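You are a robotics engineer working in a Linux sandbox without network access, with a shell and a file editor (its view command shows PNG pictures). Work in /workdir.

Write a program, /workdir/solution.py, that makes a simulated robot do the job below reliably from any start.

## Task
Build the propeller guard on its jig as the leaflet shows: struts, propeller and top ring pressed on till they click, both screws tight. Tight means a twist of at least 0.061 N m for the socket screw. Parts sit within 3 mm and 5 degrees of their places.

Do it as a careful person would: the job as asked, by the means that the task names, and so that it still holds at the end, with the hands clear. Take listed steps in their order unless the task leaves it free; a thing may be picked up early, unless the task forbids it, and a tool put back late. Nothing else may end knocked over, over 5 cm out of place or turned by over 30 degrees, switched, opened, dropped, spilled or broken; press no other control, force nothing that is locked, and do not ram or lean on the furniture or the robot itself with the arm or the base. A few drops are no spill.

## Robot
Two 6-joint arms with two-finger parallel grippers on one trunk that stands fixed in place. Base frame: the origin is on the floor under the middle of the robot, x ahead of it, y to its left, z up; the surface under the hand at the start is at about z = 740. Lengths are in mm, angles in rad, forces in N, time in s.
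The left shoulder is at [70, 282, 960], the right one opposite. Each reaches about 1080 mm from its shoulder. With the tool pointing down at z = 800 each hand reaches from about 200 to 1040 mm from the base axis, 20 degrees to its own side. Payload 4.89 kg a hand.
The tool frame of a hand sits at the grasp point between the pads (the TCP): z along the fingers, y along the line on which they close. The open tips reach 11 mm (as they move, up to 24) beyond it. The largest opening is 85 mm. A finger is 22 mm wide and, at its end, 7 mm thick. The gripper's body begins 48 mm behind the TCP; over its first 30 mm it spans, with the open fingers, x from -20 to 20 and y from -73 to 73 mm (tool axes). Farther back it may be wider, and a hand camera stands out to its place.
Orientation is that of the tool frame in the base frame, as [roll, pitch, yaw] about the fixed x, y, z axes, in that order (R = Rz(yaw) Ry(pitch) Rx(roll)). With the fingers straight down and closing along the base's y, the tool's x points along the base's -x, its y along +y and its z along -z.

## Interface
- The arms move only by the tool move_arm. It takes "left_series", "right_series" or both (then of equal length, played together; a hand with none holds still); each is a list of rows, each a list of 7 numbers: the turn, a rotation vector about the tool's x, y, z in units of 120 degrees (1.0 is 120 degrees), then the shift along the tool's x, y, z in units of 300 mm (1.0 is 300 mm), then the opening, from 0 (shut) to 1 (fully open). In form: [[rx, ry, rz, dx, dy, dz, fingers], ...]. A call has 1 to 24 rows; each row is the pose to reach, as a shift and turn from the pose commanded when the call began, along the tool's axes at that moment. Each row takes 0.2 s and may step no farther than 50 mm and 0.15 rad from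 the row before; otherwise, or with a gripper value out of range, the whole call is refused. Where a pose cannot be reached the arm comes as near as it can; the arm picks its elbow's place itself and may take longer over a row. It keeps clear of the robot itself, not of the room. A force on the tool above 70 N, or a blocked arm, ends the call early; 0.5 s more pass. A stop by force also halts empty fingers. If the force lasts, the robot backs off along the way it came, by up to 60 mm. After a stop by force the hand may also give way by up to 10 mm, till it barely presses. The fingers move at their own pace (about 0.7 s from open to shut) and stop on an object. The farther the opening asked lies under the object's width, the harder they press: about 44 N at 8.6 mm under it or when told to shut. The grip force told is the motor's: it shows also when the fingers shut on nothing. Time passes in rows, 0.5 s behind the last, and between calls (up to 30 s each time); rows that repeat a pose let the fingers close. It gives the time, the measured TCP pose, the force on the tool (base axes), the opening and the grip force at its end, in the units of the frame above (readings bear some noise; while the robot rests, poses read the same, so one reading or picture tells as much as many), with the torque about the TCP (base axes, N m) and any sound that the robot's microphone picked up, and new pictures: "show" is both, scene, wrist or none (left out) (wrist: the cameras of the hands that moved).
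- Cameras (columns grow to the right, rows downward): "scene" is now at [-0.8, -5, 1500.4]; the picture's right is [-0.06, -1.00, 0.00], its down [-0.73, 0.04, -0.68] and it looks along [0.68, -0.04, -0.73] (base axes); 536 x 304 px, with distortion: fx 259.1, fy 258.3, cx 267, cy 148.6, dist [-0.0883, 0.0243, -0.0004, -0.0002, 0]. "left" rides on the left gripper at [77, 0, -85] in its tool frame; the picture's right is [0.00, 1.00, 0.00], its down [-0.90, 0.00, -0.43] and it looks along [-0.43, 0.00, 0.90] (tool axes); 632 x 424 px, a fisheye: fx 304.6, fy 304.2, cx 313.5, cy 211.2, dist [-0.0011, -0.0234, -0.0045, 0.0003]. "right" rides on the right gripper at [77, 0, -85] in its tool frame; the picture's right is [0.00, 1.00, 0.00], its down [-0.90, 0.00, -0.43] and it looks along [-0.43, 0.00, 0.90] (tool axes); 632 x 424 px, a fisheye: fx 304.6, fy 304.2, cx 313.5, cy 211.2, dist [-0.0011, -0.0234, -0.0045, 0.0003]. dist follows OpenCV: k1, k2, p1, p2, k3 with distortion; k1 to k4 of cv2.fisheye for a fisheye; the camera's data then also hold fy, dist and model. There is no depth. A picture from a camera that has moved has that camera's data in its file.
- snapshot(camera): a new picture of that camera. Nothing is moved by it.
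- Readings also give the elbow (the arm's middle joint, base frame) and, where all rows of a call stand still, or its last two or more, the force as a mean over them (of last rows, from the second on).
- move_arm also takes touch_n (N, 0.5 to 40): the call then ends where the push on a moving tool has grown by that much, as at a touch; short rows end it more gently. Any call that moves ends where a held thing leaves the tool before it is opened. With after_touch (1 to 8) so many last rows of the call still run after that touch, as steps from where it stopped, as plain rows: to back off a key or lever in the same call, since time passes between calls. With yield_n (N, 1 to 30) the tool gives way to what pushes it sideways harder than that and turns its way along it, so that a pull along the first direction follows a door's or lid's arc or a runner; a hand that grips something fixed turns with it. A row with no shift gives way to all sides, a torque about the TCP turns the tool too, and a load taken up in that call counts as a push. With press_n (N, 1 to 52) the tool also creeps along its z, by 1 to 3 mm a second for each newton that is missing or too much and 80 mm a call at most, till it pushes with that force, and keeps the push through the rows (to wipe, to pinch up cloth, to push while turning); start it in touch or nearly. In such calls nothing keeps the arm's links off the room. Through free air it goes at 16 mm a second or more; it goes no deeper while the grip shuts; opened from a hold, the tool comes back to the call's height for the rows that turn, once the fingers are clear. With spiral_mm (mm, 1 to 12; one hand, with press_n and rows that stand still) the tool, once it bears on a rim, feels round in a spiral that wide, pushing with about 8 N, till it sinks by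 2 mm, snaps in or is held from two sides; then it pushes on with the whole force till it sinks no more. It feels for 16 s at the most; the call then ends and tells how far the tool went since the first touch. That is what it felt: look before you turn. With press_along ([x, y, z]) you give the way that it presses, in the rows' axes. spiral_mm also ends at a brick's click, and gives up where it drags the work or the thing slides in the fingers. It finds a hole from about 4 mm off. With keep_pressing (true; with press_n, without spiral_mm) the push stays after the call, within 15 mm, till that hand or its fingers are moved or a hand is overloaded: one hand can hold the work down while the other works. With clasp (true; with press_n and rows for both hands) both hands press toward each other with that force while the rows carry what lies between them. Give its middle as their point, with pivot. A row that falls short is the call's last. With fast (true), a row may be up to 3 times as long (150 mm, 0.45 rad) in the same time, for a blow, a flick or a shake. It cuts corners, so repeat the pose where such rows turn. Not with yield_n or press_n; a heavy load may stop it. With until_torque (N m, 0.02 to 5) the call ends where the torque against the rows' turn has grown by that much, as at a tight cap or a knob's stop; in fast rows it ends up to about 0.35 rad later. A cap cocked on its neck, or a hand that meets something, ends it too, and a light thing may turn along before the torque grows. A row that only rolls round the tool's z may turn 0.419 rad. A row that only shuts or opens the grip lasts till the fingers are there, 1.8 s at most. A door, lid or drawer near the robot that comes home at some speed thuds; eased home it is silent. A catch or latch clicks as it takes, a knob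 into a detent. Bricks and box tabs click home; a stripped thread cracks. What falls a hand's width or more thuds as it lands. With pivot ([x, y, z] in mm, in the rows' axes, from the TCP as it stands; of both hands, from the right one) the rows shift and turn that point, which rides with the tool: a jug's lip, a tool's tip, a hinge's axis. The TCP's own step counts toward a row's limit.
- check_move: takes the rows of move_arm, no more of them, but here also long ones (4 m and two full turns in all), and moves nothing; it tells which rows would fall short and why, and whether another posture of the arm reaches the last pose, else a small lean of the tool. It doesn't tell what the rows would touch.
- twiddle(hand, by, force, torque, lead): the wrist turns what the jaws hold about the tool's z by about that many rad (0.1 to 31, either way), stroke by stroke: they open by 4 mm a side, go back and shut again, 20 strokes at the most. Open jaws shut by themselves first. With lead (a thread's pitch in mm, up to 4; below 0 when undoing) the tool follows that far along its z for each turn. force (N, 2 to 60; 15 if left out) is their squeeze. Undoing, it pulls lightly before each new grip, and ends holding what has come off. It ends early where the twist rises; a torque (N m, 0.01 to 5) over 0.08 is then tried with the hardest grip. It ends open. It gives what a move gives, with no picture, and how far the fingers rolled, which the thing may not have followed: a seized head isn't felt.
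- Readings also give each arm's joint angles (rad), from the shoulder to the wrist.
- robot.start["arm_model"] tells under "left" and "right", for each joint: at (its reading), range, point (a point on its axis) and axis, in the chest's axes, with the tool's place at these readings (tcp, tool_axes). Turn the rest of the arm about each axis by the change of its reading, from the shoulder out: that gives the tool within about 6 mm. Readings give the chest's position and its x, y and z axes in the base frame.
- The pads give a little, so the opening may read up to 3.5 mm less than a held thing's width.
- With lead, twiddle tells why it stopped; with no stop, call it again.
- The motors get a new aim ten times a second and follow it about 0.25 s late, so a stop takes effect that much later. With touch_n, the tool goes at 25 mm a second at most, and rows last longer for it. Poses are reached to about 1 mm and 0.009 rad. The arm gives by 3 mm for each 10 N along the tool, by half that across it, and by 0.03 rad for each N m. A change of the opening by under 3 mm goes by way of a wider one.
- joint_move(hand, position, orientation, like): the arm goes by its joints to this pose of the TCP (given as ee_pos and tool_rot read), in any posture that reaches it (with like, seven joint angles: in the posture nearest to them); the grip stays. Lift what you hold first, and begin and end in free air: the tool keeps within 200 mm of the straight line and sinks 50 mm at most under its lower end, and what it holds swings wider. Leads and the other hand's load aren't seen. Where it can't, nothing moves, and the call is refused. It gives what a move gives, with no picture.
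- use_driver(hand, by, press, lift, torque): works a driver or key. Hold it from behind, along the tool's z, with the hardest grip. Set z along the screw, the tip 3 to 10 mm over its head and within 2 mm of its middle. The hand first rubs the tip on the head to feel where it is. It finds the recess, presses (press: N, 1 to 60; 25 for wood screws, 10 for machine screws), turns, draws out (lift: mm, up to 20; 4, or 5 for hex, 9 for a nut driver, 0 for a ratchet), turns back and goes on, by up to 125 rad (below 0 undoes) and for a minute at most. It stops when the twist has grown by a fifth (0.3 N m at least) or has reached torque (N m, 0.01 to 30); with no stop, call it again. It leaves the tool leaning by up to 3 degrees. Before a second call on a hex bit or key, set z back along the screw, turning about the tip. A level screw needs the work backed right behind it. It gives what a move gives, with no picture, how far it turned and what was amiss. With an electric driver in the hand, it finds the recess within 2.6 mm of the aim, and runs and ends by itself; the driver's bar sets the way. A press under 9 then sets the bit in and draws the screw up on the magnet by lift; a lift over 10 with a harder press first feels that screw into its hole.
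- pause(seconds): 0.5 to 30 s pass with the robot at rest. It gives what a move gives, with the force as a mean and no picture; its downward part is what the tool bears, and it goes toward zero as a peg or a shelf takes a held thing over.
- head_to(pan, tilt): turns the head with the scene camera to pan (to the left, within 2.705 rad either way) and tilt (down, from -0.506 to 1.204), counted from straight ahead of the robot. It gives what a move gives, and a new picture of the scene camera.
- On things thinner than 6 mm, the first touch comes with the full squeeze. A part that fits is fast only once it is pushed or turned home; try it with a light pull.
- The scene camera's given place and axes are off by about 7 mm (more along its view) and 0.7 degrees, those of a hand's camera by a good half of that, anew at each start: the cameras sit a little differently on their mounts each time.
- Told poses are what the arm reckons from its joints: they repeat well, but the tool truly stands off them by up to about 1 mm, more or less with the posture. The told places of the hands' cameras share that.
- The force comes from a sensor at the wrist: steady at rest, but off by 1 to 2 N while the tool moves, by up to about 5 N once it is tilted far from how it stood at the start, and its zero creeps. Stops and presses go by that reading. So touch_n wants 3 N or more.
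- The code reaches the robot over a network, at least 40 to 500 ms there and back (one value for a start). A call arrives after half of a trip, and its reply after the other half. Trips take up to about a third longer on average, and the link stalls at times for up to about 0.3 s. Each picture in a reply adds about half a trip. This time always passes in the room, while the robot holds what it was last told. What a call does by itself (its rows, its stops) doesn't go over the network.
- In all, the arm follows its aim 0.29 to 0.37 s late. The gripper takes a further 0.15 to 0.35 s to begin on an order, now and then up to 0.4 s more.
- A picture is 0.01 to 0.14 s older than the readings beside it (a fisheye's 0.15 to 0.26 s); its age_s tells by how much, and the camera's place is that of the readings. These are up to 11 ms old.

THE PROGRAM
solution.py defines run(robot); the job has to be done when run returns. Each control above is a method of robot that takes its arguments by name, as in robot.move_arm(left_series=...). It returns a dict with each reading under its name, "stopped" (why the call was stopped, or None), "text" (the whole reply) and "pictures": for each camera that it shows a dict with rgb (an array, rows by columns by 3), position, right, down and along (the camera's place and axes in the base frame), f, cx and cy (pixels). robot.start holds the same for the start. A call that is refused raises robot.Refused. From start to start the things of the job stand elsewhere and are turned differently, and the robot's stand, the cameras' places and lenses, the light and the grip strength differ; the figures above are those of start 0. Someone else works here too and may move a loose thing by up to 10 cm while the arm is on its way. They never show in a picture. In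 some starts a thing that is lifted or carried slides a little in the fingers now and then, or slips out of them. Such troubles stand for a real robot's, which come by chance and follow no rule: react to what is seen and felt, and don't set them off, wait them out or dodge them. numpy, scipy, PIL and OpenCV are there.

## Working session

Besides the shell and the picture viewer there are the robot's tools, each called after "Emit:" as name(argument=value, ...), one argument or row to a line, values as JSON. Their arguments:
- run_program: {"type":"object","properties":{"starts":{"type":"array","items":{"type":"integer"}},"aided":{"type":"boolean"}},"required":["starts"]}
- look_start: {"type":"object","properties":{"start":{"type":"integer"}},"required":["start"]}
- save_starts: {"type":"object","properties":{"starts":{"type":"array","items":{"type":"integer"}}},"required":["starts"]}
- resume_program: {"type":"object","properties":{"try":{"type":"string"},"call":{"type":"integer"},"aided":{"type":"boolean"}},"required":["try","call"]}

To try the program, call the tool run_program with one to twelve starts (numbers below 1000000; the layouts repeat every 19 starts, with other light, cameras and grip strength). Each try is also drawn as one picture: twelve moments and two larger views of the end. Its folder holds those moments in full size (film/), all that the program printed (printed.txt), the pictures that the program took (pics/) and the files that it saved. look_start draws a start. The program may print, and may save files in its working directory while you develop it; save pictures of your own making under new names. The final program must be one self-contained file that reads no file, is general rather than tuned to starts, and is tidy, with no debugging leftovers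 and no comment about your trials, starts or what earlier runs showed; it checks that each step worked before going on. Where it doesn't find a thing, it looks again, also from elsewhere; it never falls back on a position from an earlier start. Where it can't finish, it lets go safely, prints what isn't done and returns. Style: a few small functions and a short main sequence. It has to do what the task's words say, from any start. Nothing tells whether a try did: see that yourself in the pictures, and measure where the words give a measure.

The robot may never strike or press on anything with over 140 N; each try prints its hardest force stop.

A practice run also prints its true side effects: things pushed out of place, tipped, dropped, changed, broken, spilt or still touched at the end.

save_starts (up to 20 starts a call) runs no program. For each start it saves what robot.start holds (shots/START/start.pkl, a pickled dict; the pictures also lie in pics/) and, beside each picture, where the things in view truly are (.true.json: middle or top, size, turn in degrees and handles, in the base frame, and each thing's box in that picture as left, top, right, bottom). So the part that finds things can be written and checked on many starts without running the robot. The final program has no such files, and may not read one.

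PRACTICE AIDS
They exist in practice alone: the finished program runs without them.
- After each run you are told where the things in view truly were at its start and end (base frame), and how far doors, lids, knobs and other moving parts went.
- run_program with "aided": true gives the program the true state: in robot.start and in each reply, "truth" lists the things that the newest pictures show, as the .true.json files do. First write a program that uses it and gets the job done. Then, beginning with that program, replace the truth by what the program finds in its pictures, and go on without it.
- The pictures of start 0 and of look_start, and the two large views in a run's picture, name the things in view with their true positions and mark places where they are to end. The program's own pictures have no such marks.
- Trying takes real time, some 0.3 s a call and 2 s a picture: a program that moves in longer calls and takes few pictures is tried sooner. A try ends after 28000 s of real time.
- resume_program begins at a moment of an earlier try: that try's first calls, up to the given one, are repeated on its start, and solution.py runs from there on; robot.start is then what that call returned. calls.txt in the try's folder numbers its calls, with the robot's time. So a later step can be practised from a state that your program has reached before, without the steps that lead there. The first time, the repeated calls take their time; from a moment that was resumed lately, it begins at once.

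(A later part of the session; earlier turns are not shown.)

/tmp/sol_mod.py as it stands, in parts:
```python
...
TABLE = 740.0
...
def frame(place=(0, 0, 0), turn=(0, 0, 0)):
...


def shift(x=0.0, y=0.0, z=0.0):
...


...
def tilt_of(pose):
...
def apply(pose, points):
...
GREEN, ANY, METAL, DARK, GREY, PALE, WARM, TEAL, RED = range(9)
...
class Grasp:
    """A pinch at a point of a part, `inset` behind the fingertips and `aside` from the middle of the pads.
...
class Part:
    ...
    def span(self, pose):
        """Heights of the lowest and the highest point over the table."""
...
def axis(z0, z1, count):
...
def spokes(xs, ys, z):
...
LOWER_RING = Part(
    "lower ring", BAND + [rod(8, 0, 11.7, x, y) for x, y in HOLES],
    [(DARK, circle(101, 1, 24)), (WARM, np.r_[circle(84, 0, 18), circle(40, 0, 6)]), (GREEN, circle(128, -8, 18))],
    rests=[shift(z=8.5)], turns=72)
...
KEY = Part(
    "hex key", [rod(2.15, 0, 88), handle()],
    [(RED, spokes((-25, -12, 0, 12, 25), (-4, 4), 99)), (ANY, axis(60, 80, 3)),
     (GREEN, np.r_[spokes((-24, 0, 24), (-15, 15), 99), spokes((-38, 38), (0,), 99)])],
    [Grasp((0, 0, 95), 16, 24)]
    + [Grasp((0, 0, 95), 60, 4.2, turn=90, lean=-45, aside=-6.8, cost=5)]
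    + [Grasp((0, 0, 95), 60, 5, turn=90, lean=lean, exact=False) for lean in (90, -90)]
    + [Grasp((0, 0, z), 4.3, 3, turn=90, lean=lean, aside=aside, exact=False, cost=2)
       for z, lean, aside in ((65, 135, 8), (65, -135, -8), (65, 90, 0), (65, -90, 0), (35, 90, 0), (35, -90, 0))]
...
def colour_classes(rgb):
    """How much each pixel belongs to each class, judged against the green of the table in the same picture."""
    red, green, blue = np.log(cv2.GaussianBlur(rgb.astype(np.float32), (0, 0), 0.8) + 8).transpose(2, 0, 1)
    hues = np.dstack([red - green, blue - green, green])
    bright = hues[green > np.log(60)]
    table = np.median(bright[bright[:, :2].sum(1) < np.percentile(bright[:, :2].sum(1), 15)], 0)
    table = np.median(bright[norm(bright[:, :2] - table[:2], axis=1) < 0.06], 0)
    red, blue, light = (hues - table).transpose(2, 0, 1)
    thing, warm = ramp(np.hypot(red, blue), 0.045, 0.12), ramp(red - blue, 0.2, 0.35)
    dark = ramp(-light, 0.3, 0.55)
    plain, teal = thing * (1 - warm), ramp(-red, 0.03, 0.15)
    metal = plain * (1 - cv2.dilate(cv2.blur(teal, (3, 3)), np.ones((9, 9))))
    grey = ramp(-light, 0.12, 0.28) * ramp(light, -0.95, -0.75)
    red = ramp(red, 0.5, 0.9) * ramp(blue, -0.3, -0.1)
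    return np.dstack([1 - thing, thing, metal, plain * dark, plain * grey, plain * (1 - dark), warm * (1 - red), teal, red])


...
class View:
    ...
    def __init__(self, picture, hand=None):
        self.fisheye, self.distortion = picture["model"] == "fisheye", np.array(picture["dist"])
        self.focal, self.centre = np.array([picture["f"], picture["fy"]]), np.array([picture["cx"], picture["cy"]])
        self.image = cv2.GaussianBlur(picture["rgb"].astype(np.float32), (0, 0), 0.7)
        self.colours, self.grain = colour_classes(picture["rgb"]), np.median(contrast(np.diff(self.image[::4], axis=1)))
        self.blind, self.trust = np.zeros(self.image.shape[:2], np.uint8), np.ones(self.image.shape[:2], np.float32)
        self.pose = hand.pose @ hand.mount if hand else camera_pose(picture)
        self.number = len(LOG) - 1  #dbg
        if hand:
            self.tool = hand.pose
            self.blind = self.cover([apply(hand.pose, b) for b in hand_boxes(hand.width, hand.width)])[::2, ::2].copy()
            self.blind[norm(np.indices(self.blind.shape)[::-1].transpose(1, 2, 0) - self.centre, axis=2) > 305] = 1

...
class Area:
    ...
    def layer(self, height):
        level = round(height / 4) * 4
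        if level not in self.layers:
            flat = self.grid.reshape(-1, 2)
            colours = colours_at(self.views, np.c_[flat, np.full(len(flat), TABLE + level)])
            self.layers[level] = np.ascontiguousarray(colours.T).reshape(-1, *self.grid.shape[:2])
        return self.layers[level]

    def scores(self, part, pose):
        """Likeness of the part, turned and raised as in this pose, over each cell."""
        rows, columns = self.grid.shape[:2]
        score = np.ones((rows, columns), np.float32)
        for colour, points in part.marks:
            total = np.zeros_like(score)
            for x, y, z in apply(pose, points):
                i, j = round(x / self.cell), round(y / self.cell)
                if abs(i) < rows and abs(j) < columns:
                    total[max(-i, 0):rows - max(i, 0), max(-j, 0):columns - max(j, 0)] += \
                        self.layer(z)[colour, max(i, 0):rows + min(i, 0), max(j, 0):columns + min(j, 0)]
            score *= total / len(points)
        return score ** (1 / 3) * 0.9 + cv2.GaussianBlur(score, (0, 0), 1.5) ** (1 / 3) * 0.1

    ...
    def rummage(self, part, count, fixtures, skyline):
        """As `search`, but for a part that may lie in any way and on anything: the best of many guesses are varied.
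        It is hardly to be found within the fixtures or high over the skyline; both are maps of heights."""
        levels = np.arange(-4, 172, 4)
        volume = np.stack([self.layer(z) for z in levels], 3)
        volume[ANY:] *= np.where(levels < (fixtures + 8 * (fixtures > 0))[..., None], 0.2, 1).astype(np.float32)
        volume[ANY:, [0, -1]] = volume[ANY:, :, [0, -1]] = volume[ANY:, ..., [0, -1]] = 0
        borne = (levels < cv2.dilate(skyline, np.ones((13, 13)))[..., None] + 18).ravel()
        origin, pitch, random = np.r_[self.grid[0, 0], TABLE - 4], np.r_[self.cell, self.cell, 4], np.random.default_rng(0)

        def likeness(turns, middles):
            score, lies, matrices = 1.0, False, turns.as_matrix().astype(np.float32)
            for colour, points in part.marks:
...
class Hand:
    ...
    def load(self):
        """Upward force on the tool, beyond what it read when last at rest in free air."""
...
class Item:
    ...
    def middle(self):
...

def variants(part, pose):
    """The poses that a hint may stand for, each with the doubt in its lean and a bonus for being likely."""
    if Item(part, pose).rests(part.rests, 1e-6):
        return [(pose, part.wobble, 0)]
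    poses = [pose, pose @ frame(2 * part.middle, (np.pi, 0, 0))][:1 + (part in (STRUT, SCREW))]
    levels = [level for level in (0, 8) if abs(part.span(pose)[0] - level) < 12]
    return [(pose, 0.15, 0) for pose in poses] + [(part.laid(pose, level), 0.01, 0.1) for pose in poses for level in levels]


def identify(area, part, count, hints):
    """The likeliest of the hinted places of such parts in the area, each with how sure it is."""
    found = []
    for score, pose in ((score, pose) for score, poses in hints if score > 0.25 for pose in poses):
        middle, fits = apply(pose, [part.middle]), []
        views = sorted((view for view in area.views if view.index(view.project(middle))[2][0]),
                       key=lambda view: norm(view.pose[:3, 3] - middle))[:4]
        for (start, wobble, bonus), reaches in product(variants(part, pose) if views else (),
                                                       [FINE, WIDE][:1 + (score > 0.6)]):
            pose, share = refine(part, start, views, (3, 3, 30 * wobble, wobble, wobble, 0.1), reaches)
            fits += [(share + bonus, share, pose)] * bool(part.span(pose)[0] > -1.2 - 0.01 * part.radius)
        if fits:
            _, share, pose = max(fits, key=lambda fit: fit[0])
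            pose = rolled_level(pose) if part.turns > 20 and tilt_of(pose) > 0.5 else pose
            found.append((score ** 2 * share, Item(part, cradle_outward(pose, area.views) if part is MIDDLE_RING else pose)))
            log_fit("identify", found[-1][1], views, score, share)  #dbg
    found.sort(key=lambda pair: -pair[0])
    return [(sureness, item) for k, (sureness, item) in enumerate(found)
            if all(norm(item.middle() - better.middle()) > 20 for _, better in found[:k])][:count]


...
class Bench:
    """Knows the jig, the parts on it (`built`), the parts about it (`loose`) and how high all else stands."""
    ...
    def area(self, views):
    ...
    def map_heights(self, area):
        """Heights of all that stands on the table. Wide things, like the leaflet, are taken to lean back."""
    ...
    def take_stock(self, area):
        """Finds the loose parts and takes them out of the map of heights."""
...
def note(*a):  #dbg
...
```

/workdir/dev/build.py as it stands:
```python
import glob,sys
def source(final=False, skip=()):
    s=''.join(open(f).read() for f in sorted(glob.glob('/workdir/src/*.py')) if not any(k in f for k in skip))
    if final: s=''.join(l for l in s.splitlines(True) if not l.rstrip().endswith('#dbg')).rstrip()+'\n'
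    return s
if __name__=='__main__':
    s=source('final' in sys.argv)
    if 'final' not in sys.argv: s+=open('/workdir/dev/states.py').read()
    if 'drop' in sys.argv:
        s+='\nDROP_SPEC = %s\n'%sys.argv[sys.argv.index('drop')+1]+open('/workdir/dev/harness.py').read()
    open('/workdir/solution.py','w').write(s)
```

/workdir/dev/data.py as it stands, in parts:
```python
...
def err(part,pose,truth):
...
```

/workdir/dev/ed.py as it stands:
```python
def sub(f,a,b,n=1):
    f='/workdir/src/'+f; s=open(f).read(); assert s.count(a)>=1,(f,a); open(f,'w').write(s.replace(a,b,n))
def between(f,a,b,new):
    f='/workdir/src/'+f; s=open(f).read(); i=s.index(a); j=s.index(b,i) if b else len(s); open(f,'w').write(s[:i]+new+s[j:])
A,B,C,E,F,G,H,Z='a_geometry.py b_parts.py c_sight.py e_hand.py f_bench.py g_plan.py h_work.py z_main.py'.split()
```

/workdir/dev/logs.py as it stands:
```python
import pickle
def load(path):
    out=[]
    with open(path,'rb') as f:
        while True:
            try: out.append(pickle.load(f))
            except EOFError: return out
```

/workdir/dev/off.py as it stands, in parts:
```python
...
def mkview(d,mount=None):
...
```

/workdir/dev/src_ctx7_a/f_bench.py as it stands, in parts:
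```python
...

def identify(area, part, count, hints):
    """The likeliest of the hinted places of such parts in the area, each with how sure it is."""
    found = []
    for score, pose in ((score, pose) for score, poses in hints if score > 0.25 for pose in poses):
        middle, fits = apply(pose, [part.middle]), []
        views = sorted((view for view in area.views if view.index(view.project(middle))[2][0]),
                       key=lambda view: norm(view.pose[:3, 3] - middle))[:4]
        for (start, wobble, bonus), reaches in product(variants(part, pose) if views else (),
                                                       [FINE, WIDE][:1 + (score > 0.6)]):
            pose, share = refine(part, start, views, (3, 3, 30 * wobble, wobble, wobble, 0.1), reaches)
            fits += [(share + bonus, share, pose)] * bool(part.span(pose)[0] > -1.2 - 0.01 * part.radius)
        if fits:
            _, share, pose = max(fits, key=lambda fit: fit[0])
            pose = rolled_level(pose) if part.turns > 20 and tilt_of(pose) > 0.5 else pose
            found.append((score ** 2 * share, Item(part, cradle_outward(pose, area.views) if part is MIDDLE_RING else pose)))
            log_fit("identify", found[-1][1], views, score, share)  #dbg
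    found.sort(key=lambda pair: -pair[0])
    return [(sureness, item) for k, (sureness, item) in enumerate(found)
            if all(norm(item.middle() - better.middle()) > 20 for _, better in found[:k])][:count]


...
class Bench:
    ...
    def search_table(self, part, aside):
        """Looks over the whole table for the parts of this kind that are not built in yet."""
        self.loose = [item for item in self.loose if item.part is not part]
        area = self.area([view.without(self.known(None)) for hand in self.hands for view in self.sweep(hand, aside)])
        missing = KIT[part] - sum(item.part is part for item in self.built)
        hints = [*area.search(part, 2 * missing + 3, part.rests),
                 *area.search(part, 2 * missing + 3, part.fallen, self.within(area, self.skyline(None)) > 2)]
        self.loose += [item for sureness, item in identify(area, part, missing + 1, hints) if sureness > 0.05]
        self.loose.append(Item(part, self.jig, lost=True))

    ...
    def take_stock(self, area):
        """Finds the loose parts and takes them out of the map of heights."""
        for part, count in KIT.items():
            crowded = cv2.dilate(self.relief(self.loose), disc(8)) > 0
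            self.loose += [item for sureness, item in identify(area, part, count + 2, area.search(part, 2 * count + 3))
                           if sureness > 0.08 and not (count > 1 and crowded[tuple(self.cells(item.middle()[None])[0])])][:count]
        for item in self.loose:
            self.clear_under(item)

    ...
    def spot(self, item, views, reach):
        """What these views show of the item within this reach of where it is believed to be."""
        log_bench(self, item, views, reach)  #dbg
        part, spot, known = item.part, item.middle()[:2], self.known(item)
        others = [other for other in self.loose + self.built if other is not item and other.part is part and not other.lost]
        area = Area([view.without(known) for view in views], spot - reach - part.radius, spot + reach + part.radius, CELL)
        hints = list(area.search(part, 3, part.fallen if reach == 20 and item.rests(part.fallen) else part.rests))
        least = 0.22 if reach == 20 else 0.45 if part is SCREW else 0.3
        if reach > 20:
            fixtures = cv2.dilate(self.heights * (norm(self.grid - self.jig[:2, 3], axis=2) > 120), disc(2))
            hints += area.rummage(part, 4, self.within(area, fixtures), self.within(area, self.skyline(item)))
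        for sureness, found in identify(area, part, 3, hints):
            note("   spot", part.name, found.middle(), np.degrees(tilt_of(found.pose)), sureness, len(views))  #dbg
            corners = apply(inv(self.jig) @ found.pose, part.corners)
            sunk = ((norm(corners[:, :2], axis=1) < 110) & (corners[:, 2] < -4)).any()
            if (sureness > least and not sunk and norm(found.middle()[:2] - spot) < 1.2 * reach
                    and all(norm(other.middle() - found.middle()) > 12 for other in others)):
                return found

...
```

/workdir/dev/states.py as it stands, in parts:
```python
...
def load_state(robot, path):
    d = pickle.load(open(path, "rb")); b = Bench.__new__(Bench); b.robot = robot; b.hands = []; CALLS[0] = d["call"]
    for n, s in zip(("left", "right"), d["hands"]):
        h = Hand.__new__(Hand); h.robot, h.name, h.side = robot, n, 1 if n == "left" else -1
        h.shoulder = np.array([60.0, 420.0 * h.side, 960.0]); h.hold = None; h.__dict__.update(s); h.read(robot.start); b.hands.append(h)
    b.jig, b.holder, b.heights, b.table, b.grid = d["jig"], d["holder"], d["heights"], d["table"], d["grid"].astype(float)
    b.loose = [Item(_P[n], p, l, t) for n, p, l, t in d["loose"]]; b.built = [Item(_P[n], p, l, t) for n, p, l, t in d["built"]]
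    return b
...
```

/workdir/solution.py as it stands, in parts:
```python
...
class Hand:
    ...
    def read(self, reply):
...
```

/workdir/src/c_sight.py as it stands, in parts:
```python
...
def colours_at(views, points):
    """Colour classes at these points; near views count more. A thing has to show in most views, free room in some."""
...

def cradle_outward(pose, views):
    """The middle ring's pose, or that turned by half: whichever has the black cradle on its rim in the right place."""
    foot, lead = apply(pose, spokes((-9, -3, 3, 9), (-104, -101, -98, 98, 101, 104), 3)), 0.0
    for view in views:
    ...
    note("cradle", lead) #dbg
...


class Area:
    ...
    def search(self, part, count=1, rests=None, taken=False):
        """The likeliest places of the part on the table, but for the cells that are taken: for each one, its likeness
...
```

View /tmp/m.png

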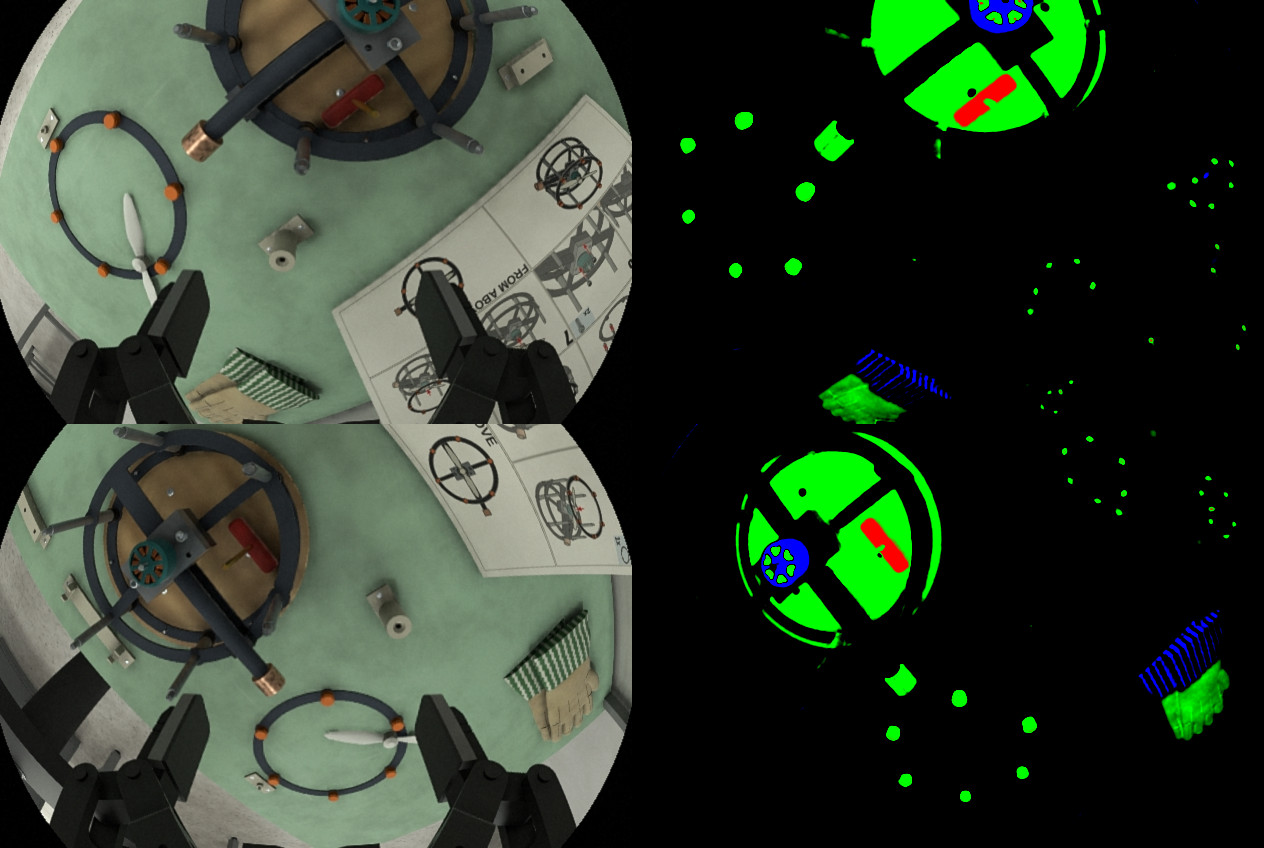

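```bash
cd /workdir/dev; cat > /tmp/x.py <<'E'
from ed import *
sub(F,'''def identify(area, part, count, hints):
    """The likeliest of the hinted places of such parts in the area, each with how sure it is."""''','''def sunk(part, pose, jig):
    """Whether the part would stick in the table or in the jig's wood."""
    corners = apply(inv(jig) @ pose, part.corners)
    floor = np.where(norm(corners[:, :2], axis=1) < 110, -4, TABLE - jig[2, 3] - 1.2 - 0.01 * part.radius)
    return (corners[:, 2] < floor).any()


def identify(area, part, count, hints, jig):
    """The likeliest of the hinted places of such parts in the area, each with how sure it is."""''')
sub(F,"* bool(part.span(pose)[0] > -1.2 - 0.01 * part.radius)","* (not sunk(part, pose, jig))")
sub(F,"identify(area, part, missing + 1, hints)","identify(area, part, missing + 1, hints, self.jig)")
sub(F,'''            self.loose += [item for sureness, item in identify(area, part, count + 2, area.search(part, 2 * count + 3))
''','''            found = identify(area, part, count + 2, area.search(part, 2 * count + 3), self.jig)
            self.loose += [item for sureness, item in found
''')
between(F,"        for sureness, found in identify(area, part, 3, hints):","                return found",'''        for sureness, found in identify(area, part, 3, hints, self.jig):
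            note("   spot", part.name, found.middle(), np.degrees(tilt_of(found.pose)), sureness, len(views))  #dbg
            if (sureness > least and norm(found.middle()[:2] - spot) < 1.2 * reach
                    and all(norm(other.middle() - found.middle()) > 12 for other in others)):
''')
E
python - < /tmp/x.py; python t8.py 038_start46 9 29;  python build.py drop '{"state":"033_start46/state_key.pkl","tasks":["k",15,"k",15],"steps":{"key":[-1, -1]},"cap":260}'
```

```text
== 9 hex key [ 839. -101.  947.] 130
   spot hex key [804.9 -20.1 796.5] 0.01 0.04 4
   spot hex key [809.08 -50.26 796.49] 0.01 0.03 4
   spot hex key [833.81 -53.46 796.5 ] 0.01 0.03 4
== 29 hex key [763.   0. 800.] 130
   spot hex key [803.46 -38.56 800.15] 165.67 0.37 4
   true ([815.0, -38.0, 799.0], 180) t 5.2
   aside (np.float64(11.8), (0, 0, 20), 180)
```

Emit:
resume_program(
  try="033_start46",
  call=356,
  aided=true,
)

```text
start 46: the program ran to its end; ended at 1470 s after 220 calls; force stops 0; side effects: none; picture: runs/039_start46/film.png
truly, at the start (base frame, mm): spoked middle ring middle [784.0, 368.0, 751.0], turned 104.0 degrees; carbon arm tube middle [662.0, -170.0, 750.0], turned -176.0 degrees; motor clamp middle [549.0, -265.0, 761.0], turned -8.0 degrees; guard strut middle [593.0, 408.0, 802.0], turned -90.0 degrees; guard strut middle [593.0, 363.0, 802.0], turned -90.0 degrees; guard strut middle [593.0, 318.0, 802.0], turned -90.0 degrees; guard strut middle [593.0, 273.0, 802.0], turned -90.0 degrees; guard strut middle [593.0, 228.0, 802.0], turned -90.0 degrees; guard strut middle [593.0, 183.0, 802.0], turned -90.0 degrees; socket screw middle [770.0, 209.0, 750.0], turned 164.0 degrees; socket screw middle [771.0, -157.0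, 750.0], turned -108.0 degrees; white propeller middle [804.0, -334.0, 749.0], turned -41.0 degrees; top guard ring middle [723.0, -313.0, 747.0], turned -90.0 degrees; red hex key middle [885.0, -172.0, 797.0], turned -90.0 degrees; lower guard ring middle [763.0, 0.0, 754.0], turned -90.0 degrees
truly, at the end (base frame, mm): spoked middle ring middle [763.0, 1.0, 802.0], turned -90.0 degrees; carbon arm tube middle [764.0, -65.0, 805.0], turned -90.0 degrees; motor clamp middle [763.0, 1.0, 827.0], turned 90.0 degrees; guard strut middle [713.0, 88.0, 807.0], turned -115.0 degrees; guard strut middle [814.0, 88.0, 807.0], turned -118.0 degrees; guard strut middle [662.0, 0.0, 807.0], turned -128.0 degrees; guard strut middle [864.0, 1.0, 807.0], turned -113.0 degrees; guard strut middle [713.0, -87.0, 807.0], turned -109.0 degrees; guard strut middle [814.0, -87.0, 807.0], turned -117.0 degrees; socket screw middle [734.0, 1.0, 815.0], turned 150.0 degrees; socket screw middle [792.0, 1.0, 815.0], turned -73.0 degrees; white propeller middle [804.0, -334.0, 749.0], turned -41.0 degrees; top guard ring middle [723.0, -313.0, 747.0], turned -90.0 degrees; red hex key middle [729.0, -135.0, 751.0], turned -21.0 degrees; lower guard ring middle [763.0, 1.0, 754.0], turned -90.0 degrees; leaflet middle [1073.0, 22.0, 873.0], turned -85.0 degrees
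Trying again: dropped on purpose
Trying again: there is no free place for the hex key
Trying again: there is no free place for the hex key
Trying again: there is no free place for the hex key
Trying again: there is no free place for the hex key
Trying again: there is no free place for the hex key
Trying again: there is no free place for the hex key
Trying again: there is no free place for the hex key
Trying again: there is no free place for the hex key
Trying again: there is no free place for the hex key
Trying again: there is no free place for the hex key
Trying again: there is no free place for the hex key
FAILED k Hopeless('too many mishaps')
```

```bash
cd /workdir; cut -c1-200 runs/039_start46/notes.txt
```

```text
[2]    spot hex key [ 883.15 -171.41  796.48] 0.0 0.65 2
[2] plan hex key right 0.51 (0, 0, 95) 0.0 0.0 0.0
[3] take hex key [ 883.8 -172.3  796.4] 0.54 [ 0.62 -0.8  -0.07]
[3] grip hex key 15.6 [0.4 0.4 0.3] [-0.37 -0.33  0.19]
[5] held hex key [ 875.  -176.1  955.8] 0.9 0.9 0.9 [ 0.25 -0.07  0.24] [  2.68 -21.36  -0.63]
[5] DROP key hex key -1 [ 111.66 -175.89  251.5 ]
[5] TROUBLE dropped on purpose
[9]    spot hex key [ 713.48 -174.97  791.77] 179.68 0.56 4
[9]    spot hex key [ 741.26 -187.58  791.6 ] 179.77 0.2 4
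[9]    spot hex key [ 732.13 -164.05  791.53] 179.89 0.19 4
[9] inspect failed hex key [ 875.   -175.03  956.27]
[29]    spot hex key [ 731.49 -127.06  763.51] 86.3 0.06 4
[29] inspect failed hex key [762.84   0.39 800.  ]
[33]    spot hex key [ 729.25 -134.61  751.34] 91.33 0.54 4
[33] rake hex key None
[35]    spot hex key [ 713.37 -174.45  793.72] 178.93 0.05 2
[35]    spot hex key [ 681.51 -171.3   745.6 ] 86.32 0.01 2
[37]    spot hex key [ 711.89 -165.16  792.28] 166.78 0.07 4
[37] inspect failed hex key [ 691.79 -167.18  791.66]
[57] inspect failed hex key [762.84   0.39 800.  ]
[59]    spot hex key [ 712.75 -173.82  793.27] 178.07 0.05 2
[59]    spot hex key [ 736.37 -195.46  745.48] 86.48 0.01 2
[59]    spot hex key [ 683.02 -174.09  745.55] 86.39 0.01 2
[61]    spot hex key [ 715.56 -166.43  792.34] 168.2 0.12 4
[61]    spot hex key [ 733.8  -155.82  799.49] 179.53 0.02 4
[61] inspect failed hex key [ 714.26 -174.87  791.77]
[65]    spot hex key [ 712.93 -174.64  791.74] 179.12 0.64 4
[65] plan hex key right 4.4 (0, 0, 65) 135 44.5 aside
[65] TROUBLE there is no free place for the hex key
[67]    spot hex key [ 711.8  -173.22  793.82] 176.14 0.69 2
[67] plan hex key right 4.33 (0, 0, 65) 135 43.1 aside
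[67] TROUBLE there is no free place for the hex key
[71]    spot hex key [ 712.39 -174.48  791.76] 178.93 0.66 4
[71] plan hex key right 4.41 (0, 0, 65) 135 44.65 aside
[71] TROUBLE there is no free place for the hex key
[73]    spot hex key [ 712.34 -172.85  793.46] 177.08 0.69 2
[73] plan hex key right 4.31 (0, 0, 65) 135 42.86 aside
[73] TROUBLE there is no free place for the hex key
[75]    spot hex key [ 712.54 -173.03  794.27] 176.79 0.69 2
[75] plan hex key right 4.3 (0, 0, 65) 135 42.51 aside
[75] TROUBLE there is no free place for the hex key
[79]    spot hex key [ 712.37 -174.18  791.76] 178.67 0.67 4
[79] plan hex key right 4.4 (0, 0, 65) 135 44.5 aside
[79] TROUBLE there is no free place for the hex key
[81]    spot hex key [ 712.28 -173.24  792.91] 177.25 0.67 2
[81] plan hex key right 4.34 (0, 0, 65) 135 43.43 aside
[81] TROUBLE there is no free place for the hex key
[83]    spot hex key [ 711.56 -172.84  793.16] 175.85 0.7 2
[83] plan hex key right 4.33 (0, 0, 65) 135 43.15 aside
[83] TROUBLE there is no free place for the hex key
[87]    spot hex key [ 713.91 -175.12  791.78] 179.67 0.65 4
[87] plan hex key right 4.42 (0, 0, 65) 135 44.77 aside
[87] TROUBLE there is no free place for the hex key
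[89]    spot hex key [ 712.4  -174.22  791.69] 178.84 0.62 2
[89] plan hex key right 4.41 (0, 0, 65) 135 44.72 aside
[89] TROUBLE there is no free place for the hex key
[91]    spot hex key [ 712.55 -173.1   793.79] 177.21 0.67 2
[91] plan hex key right 4.32 (0, 0, 65) 135 43.0 aside
[91] TROUBLE there is no free place for the hex key
[91] FAILED k too many mishaps
```

```bash
cd /workdir/dev; python pics.py 039_start46 6 8 31 32 65 66 ; cat > /tmp/x.py <<'E'
from off import *
L=load('/workdir/runs/039_start46/log.pkl')
for k in (6,31,65): print([x for x in L[k]['truth'] if 'key' in x['name']])
E
python - < /tmp/x.py
```

```text
[{'name': 'red hex key', 'centre': [729.0, -135.0, 751.0], 'size': [60.0, 16.0, 103.0], 'yaw': -21.0, 'tilt': 93, 'foot_top_z': [740.0, 762.0]}]
[{'name': 'red hex key', 'centre': [729.0, -135.0, 751.0], 'size': [60.0, 16.0, 103.0], 'yaw': -21.0, 'tilt': 93, 'foot_top_z': [740.0, 762.0]}]
[{'name': 'red hex key', 'centre': [729.0, -135.0, 751.0], 'size': [60.0, 16.0, 103.0], 'yaw': -21.0, 'tilt': 93, 'foot_top_z': [740.0, 762.0]}]
```

View /tmp/m.png

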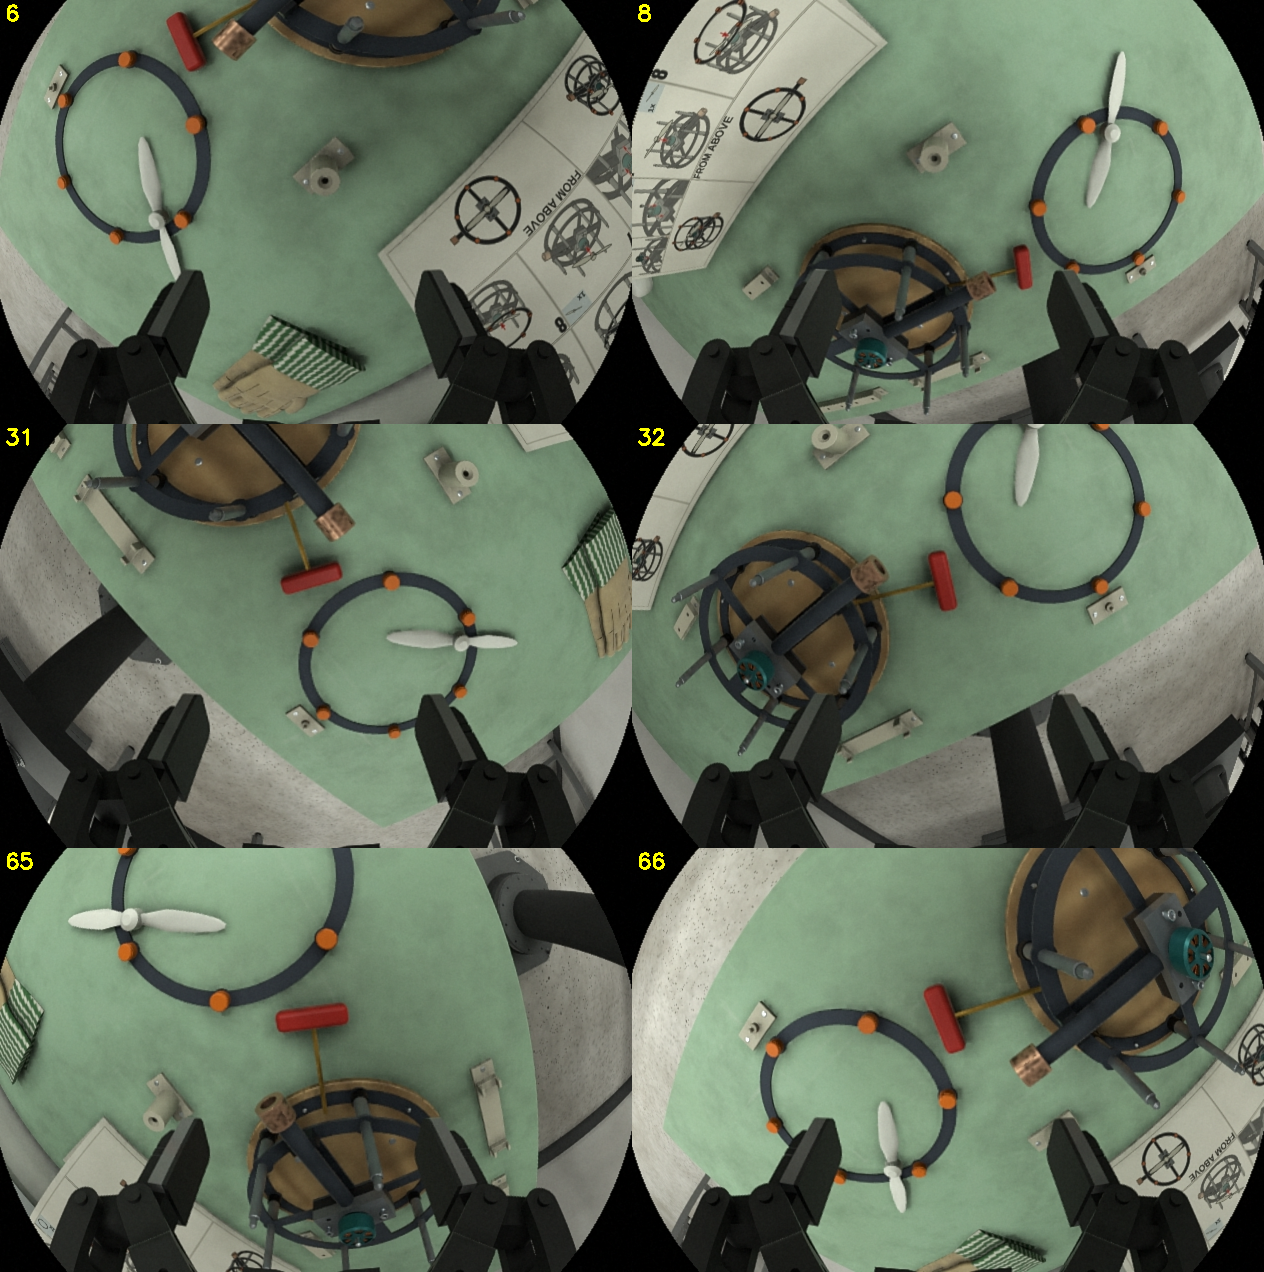

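```bash
cd /workdir/runs; nproc; for d in 032_* 033_*; do echo $d; ls -l --time-style=full-iso $d | awk '{print $7, $9}' | cut -c1-8,19- | sort | sed -n '2p;$p'; wc -l $d/calls.txt; done; ls -l --time-style=full-iso 033_start46/state_1.pkl 033_start55/state_1.pkl 033_start46/state_13.pkl 033_start55/state_13.pkl
```

```text
2
032_start1008
00:00:00 calls.txt
01:41:47 film
608 032_start1008/calls.txt
032_start1015
00:00:00 calls.txt
01:42:18 film
616 032_start1015/calls.txt
033_start46
00:00:00 calls.txt
02:18:21 film
563 033_start46/calls.txt
033_start55
00:00:00 calls.txt
02:20:12 film
579 033_start55/calls.txt
-rw-r--r-- 1 agent agent 2542919 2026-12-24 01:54:11.274327484 +0000 033_start46/state_1.pkl
-rw-r--r-- 1 agent agent 2542926 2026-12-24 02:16:42.965077868 +0000 033_start46/state_13.pkl
-rw-r--r-- 1 agent agent 2542919 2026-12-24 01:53:28.033354186 +0000 033_start55/state_1.pkl
-rw-r--r-- 1 agent agent 2542926 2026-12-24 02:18:38.178672825 +0000 033_start55/state_13.pkl
```

```bash
cd /workdir/dev; cat data.py off.py t18.py | head -120; cat /sys/fs/cgroup/memory.max /sys/fs/cgroup/memory.peak 2>/dev/null; free -m
```

```text
from off import *
import glob,time
NAMES={'spoked middle ring':MIDDLE_RING,'carbon arm tube':TUBE,'motor clamp':CLAMP,'guard strut':STRUT,'socket screw':SCREW,'white propeller':PROPELLER,'top guard ring':TOP_RING,'red hex key':KEY,'lower guard ring':LOWER_RING}
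def dataset(path):
    L=load(path); tr={}
    for d in L:
        for t in d['truth']:
            if t['name'] in NAMES: tr[(t['name'],tuple(t['centre']))]=t
    mounts={d['side']:d['mount'] for d in L}
    views=[mkview(d,mounts[d['side']]) for d in L]
    jig=[t['centre'] for t in tr.values() if 'lower' in t['name']][0]
    return views,np.array(jig[:2]),list(tr.values())
SETS=[p for p in sorted(glob.glob('/workdir/runs/02[01]_*/log.pkl')) if 'start31' not in p]
def err(part,pose,truth):
    c=apply(pose,part.middle)
    return min([norm(c-t['centre']) for t in truth if NAMES[t['name']] is part] or [999])
import sys,os; sys.path.insert(0,'/workdir/dev')
from build import source
from logs import load
from types import SimpleNamespace as NS
open('/tmp/sol_mod.py','w').write(source()); sys.path.insert(0,'/tmp')
from sol_mod import *
def mkview(d,mount=None):
    v=View(d,NS(pose=d['pose'],mount=d['mount'] if mount is None else mount,width=d['width'])); v.d=d; return v
def overlay(view,pieces,size=400,gamma=0.8,others=(),pad=15):
    P,uv,nr=view.outline(pieces,view.cover(others))
    allp=view.project(np.concatenate(pieces)); h,w=view.blind.shape
    x0,y0=np.clip(allp.min(0)-pad,0,[w-20,h-20]).astype(int); x1,y1=np.clip(allp.max(0)+pad,20,[w,h]).astype(int)
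    im=(255*(view.d['rgb'][y0:y1,x0:x1]/255.)**gamma).astype(np.uint8); sc=size/max(im.shape[:2])
    im=cv2.resize(im,None,fx=sc,fy=sc,interpolation=cv2.INTER_CUBIC)
    for u in uv: cv2.circle(im,tuple(np.round(((u-[x0,y0]+0.5)*sc-0.5)*8).astype(int)),7,(255,0,0),-1,cv2.LINE_AA,3)
    return im
def tile(ims,out='/tmp/m.png',cols=4):
    h=max(i.shape[0] for i in ims);w=max(i.shape[1] for i in ims)
    W=np.zeros((h*((len(ims)+cols-1)//cols),w*cols,3),np.uint8)
    for k,i in enumerate(ims): W[(k//cols)*h:(k//cols)*h+i.shape[0],(k%cols)*w:(k%cols)*w+i.shape[1]]=i
    cv2.imwrite(out,W[...,::-1])
"""sureness of true screws and ghosts in the survey"""
from data import *
import sol_mod as S, os
os.chdir('/tmp'); S.note=lambda *a:None; S.log_fit=lambda *a:None
for p in ['/workdir/runs/%s/log.pkl'%r for r in '021_start19 020_start20 021_start21 025_start22 028_start23 021_start24 029_start25 031_start26 021_start27 021_start34 021_start36 033_start46 033_start55 029_start38'.split()]:
    L=load(p)[:26]; mounts={d['side']:d['mount'] for d in L}; views=[mkview(d,mounts[d['side']]) for d in L]
    truth=[t for d in L for t in d['truth']]; c=np.array([t['centre'] for t in truth if 'lower' in t['name']][0][:2])
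    A=Area(views,c-(290,620),c+(340,620),CELL); hints=list(A.search(SCREW,9))
    out=[]
    for s,i in identify(A,SCREW,9,hints):
        e=min([norm(i.middle()-t['centre']) for t in truth if 'screw' in t['name']]); sc=min(hints,key=lambda h:norm(h[1][0][:2,3]-i.middle()[:2]))[0]
        out.append(('*%.2f(%.2f e%.1f)'%(s,sc,e)) if e<6 else '%.2f(%.2f @%d,%d)'%(s,sc,*(i.middle()[:2]-c)))
    print(p[-19:-8],*out[:5])
               total        used        free      shared  buff/cache   available
Mem:            3984         323        3388          13         506        3661
Swap:              0           0           0
```

```bash
cd /workdir/dev; cat > /tmp/x.py <<'E'
from ed import *
sub(C,'''    return np.dstack([1 - thing, thing, metal, plain * dark, plain * grey, plain * (1 - dark), warm * (1 - red), teal, red])''',
'''    classes = [1 - thing, thing, metal, plain * dark, plain * grey, plain * (1 - dark), warm * (1 - red), teal, red]
    return np.dstack(classes).astype(np.float16)''')
sub(C,"np.ones(self.image.shape[:2], np.float32)","np.ones(self.image.shape[:2], np.float16)")
sub(C,"self.layers[level] = np.ascontiguousarray(colours.T).reshape(-1, *self.grid.shape[:2])","self.layers[level] = np.ascontiguousarray(255.9 * colours.T, np.uint8).reshape(-1, *self.grid.shape[:2])")
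sub(C,"score *= total / len(points)","score *= total / (255 * len(points))")
sub(C,"volume = np.stack([self.layer(z) for z in levels], 3)","volume = np.stack([self.layer(z) for z in levels], 3) / np.float32(255)")
sub(B,"(ANY, axis(60, 80, 3)),\n","(ANY, axis(60, 80, 3)), (ANY, axis(8, 36, 4)),\n")
sub(B,'''    + [Grasp((0, 0, z), 4.3, 3,''','''    + [Grasp((19, 0, 95), 16, 5, turn=90, lean=lean, skew=90, exact=False, cost=3) for lean in (90, -90, 115, -65)]
    + [Grasp((0, 0, z), 4.3, 3,''')
E
python - < /tmp/x.py; cat > /tmp/y.py <<'E'
from data import *
import sol_mod as S, os, resource
from t8 import restore
os.chdir('/tmp'); S.note=lambda *a:None; S.log_fit=lambda *a:None
print(resource.getrusage(0).ru_maxrss/1e3)
for r in ('021_start19','021_start27','021_start24'):
    L=load('/workdir/runs/%s/log.pkl'%r)[:26]; mounts={d['side']:d['mount'] for d in L}; t=time.time(); views=[mkview(d,mounts[d['side']]) for d in L]
    truth=[t for d in L for t in d['truth']]; c=np.array([t['centre'] for t in truth if 'lower' in t['name']][0][:2])
    b=Bench.__new__(Bench); b.jig=shift(*c,748.5); b.loose=[]; b.built=[Item(LOWER_RING,b.jig)]
    A=b.area(views); b.map_heights(A); b.take_stock(A)
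    print(r,time.time()-t,[(i.part.name[:5],round(err(i.part,i.pose,truth),1)) for i in b.loose]); print(resource.getrusage(0).ru_maxrss/1e3)
    print([round(s,2) for s,_ in identify(A,KEY,3,A.search(KEY,5),b.jig)])
    del A,views,L
E
python - < /tmp/y.py; python t8.py 039_start46 9 33 35 65 67; python t8.py 038_start46 9 29
```

```text
81.724
== 9 hex key [ 875. -175.  956.] 130
   spot hex key [ 713.42 -174.93  791.78] 179.64 0.33 4
   spot hex key [ 744.41 -169.48  791.51] 179.78 0.2 4
== 33 hex key [ 714. -178.  794.] 130
   spot hex key [ 713.89 -175.47  791.81] 179.52 0.22 4
== 35 hex key [ 692. -167.  792.] 20
== 65 hex key [ 730. -135.  751.] 130
   spot hex key [ 713.19 -174.23  791.71] 178.78 0.47 4
   true ([729.0, -135.0, 751.0], 93) t 3.7
   aside (np.float64(5.4), (0, 0, 65), 135)
== 67 hex key [ 713. -175.  792.] 20
   spot hex key [ 711.8 -173.3  793.6] 176.23 0.55 2
   true ([729.0, -135.0, 751.0], 93) t 0.5
   aside (np.float64(5.3), (0, 0, 65), 135)
== 9 hex key [ 839. -101.  947.] 130
   spot hex key [807.79 -42.47 799.36] 169.14 0.14 4
   spot hex key [806.12 -21.72 796.5 ] 0.05 0.02 4
== 29 hex key [763.   0. 800.] 130
   spot hex key [818.02 -43.36 800.58] 172.84 0.18 4Traceback (most recent call last):
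  File "<stdin>", line 11, in <module>
  File "/workdir/dev/data.py", line 16, in err
    return min([norm(c-t['centre']) for t in truth if NAMES[t['name']] is part] or [999])
                                                      ~~~~~^^^^^^^^^^^
KeyError: 'leaflet'
```

```bash
cd /workdir/dev; sed -i "s/if NAMES\[t\['name'\]\] is part/if NAMES.get(t['name']) is part/" data.py; cat > /tmp/x.py <<'E'
from ed import *
sub(B,"(ANY, axis(60, 80, 3)), (ANY, axis(8, 36, 4)),\n","(ANY, axis(60, 80, 3)),\n")
sub(C,"def cradle_outward(",'''def swing_key(pose, views):
    """The key's pose, swung about its handle to where its golden shaft shows best."""
    poses = [pose @ frame((0, 0, 95), (angle, 0, 0)) @ shift(z=-95) for angle in np.arange(0, 2 * np.pi, 0.03)]
    shafts = np.concatenate([apply(pose, spokes((-2, 0, 2), (0,), z)) for pose in poses for z in range(0, 80, 4)])
    return poses[colours_at(views, shafts)[:, WARM].reshape(len(poses), -1).sum(1).argmax()]


def cradle_outward(''')
sub(F,"def variants(part, pose):","def variants(part, pose, views):")
sub(F,"    poses = [pose, pose @ frame(2 * part.middle","    pose = swing_key(pose, views) if part is KEY else pose\n    poses = [pose, pose @ frame(2 * part.middle")
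sub(F,"variants(part, pose) if views","variants(part, pose, views) if views")
E
python - < /tmp/x.py; python - < /tmp/y.py; python t8.py 039_start46 9 33 35 65 67; python t8.py 038_start46 9 29
```

```text
81.6
021_start19 33.346168994903564 [('middl', np.float64(3.6)), ('tube', np.float64(0.4)), ('motor', np.float64(0.7)), ('hex k', np.float64(2.8)), ('prope', np.float64(1.1)), ('top r', np.float64(0.4)), ('strut', np.float64(0.3)), ('strut', np.float64(0.3)), ('strut', np.float64(1.0)), ('strut', np.float64(0.6)), ('strut', np.float64(0.2)), ('strut', np.float64(0.6)), ('screw', np.float64(0.9)), ('screw', np.float64(1.9))]
422.46
[np.float64(0.42), np.float64(0.05), np.float64(0.03)]
021_start27 31.920097589492798 [('middl', np.float64(3.3)), ('tube', np.float64(0.5)), ('motor', np.float64(0.5)), ('hex k', np.float64(2.1)), ('prope', np.float64(0.2)), ('top r', np.float64(1.1)), ('strut', np.float64(0.8)), ('strut', np.float64(0.7)), ('strut', np.float64(0.6)), ('strut', np.float64(1.1)), ('strut', np.float64(1.2)), ('strut', np.float64(0.6)), ('screw', np.float64(1.0)), ('screw', np.float64(0.7))]
435.952
[np.float64(0.47), np.float64(0.07), np.float64(0.02)]
021_start24 31.670870542526245 [('middl', np.float64(3.0)), ('tube', np.float64(1.0)), ('motor', np.float64(1.2)), ('hex k', np.float64(2.6)), ('prope', np.float64(0.5)), ('top r', np.float64(1.0)), ('strut', np.float64(1.3)), ('strut', np.float64(0.4)), ('strut', np.float64(0.7)), ('strut', np.float64(1.0)), ('strut', np.float64(0.3)), ('strut', np.float64(0.9)), ('screw', np.float64(1.7)), ('screw', np.float64(1.1))]
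435.952
[np.float64(0.45), np.float64(0.05), np.float64(0.05)]
== 9 hex key [ 875. -175.  956.] 130
   spot hex key [ 729.39 -134.3   751.46] 91.51 0.67 4
   true ([729.0, -135.0, 751.0], 93) t 4.3
   aside (np.float64(2.2), (0, 0, 95), 90)
== 33 hex key [ 714. -178.  794.] 130
   spot hex key [ 729.24 -134.61  751.34] 91.38 0.53 4
   true ([729.0, -135.0, 751.0], 93) t 3.7
   aside None
== 35 hex key [ 692. -167.  792.] 20
   spot hex key [ 729.41 -134.8   751.71] 92.11 0.06 2
   spot hex key [ 711.37 -181.62  799.46] 179.53 0.01 2
== 65 hex key [ 730. -135.  751.] 130
   spot hex key [ 729.26 -134.72  750.97] 91.91 0.77 4
   true ([729.0, -135.0, 751.0], 93) t 3.8
   aside (np.float64(3.7), (0, 0, 95), 90)
== 67 hex key [ 713. -175.  792.] 20
   spot hex key [ 729.19 -135.03  752.03] 92.69 0.78 2
   spot hex key [ 675.2  -206.8   745.59] 86.23 0.12 2
== 9 hex key [ 839. -101.  947.] 130
   spot hex key [804.9 -20.1 796.5] 0.01 0.04 4
   spot hex key [809.08 -50.26 796.49] 0.01 0.03 4
   spot hex key [833.81 -53.46 796.5 ] 0.01 0.03 4
== 29 hex key [763.   0. 800.] 130
   spot hex key [771.26 -35.43 775.36] 86.6 0.18 4
   spot hex key [824.14 -44.39 796.51] 0.06 0.04 4
   spot hex key [817.2  -15.99 796.51] 0.06 0.03 4
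```

```bash
cd /workdir/dev; sed -i 's/b.robot = robot; b.hands = \[\]/b.robot = robot; b.last_grasp = None; b.hands = []/' states.py; python build.py; python -c "import ast;ast.parse(open('/workdir/solution.py').read())"; python -m pyflakes /workdir/solution.py 2>&1 | head
```

```text
python3.13: No module named pyflakes
```

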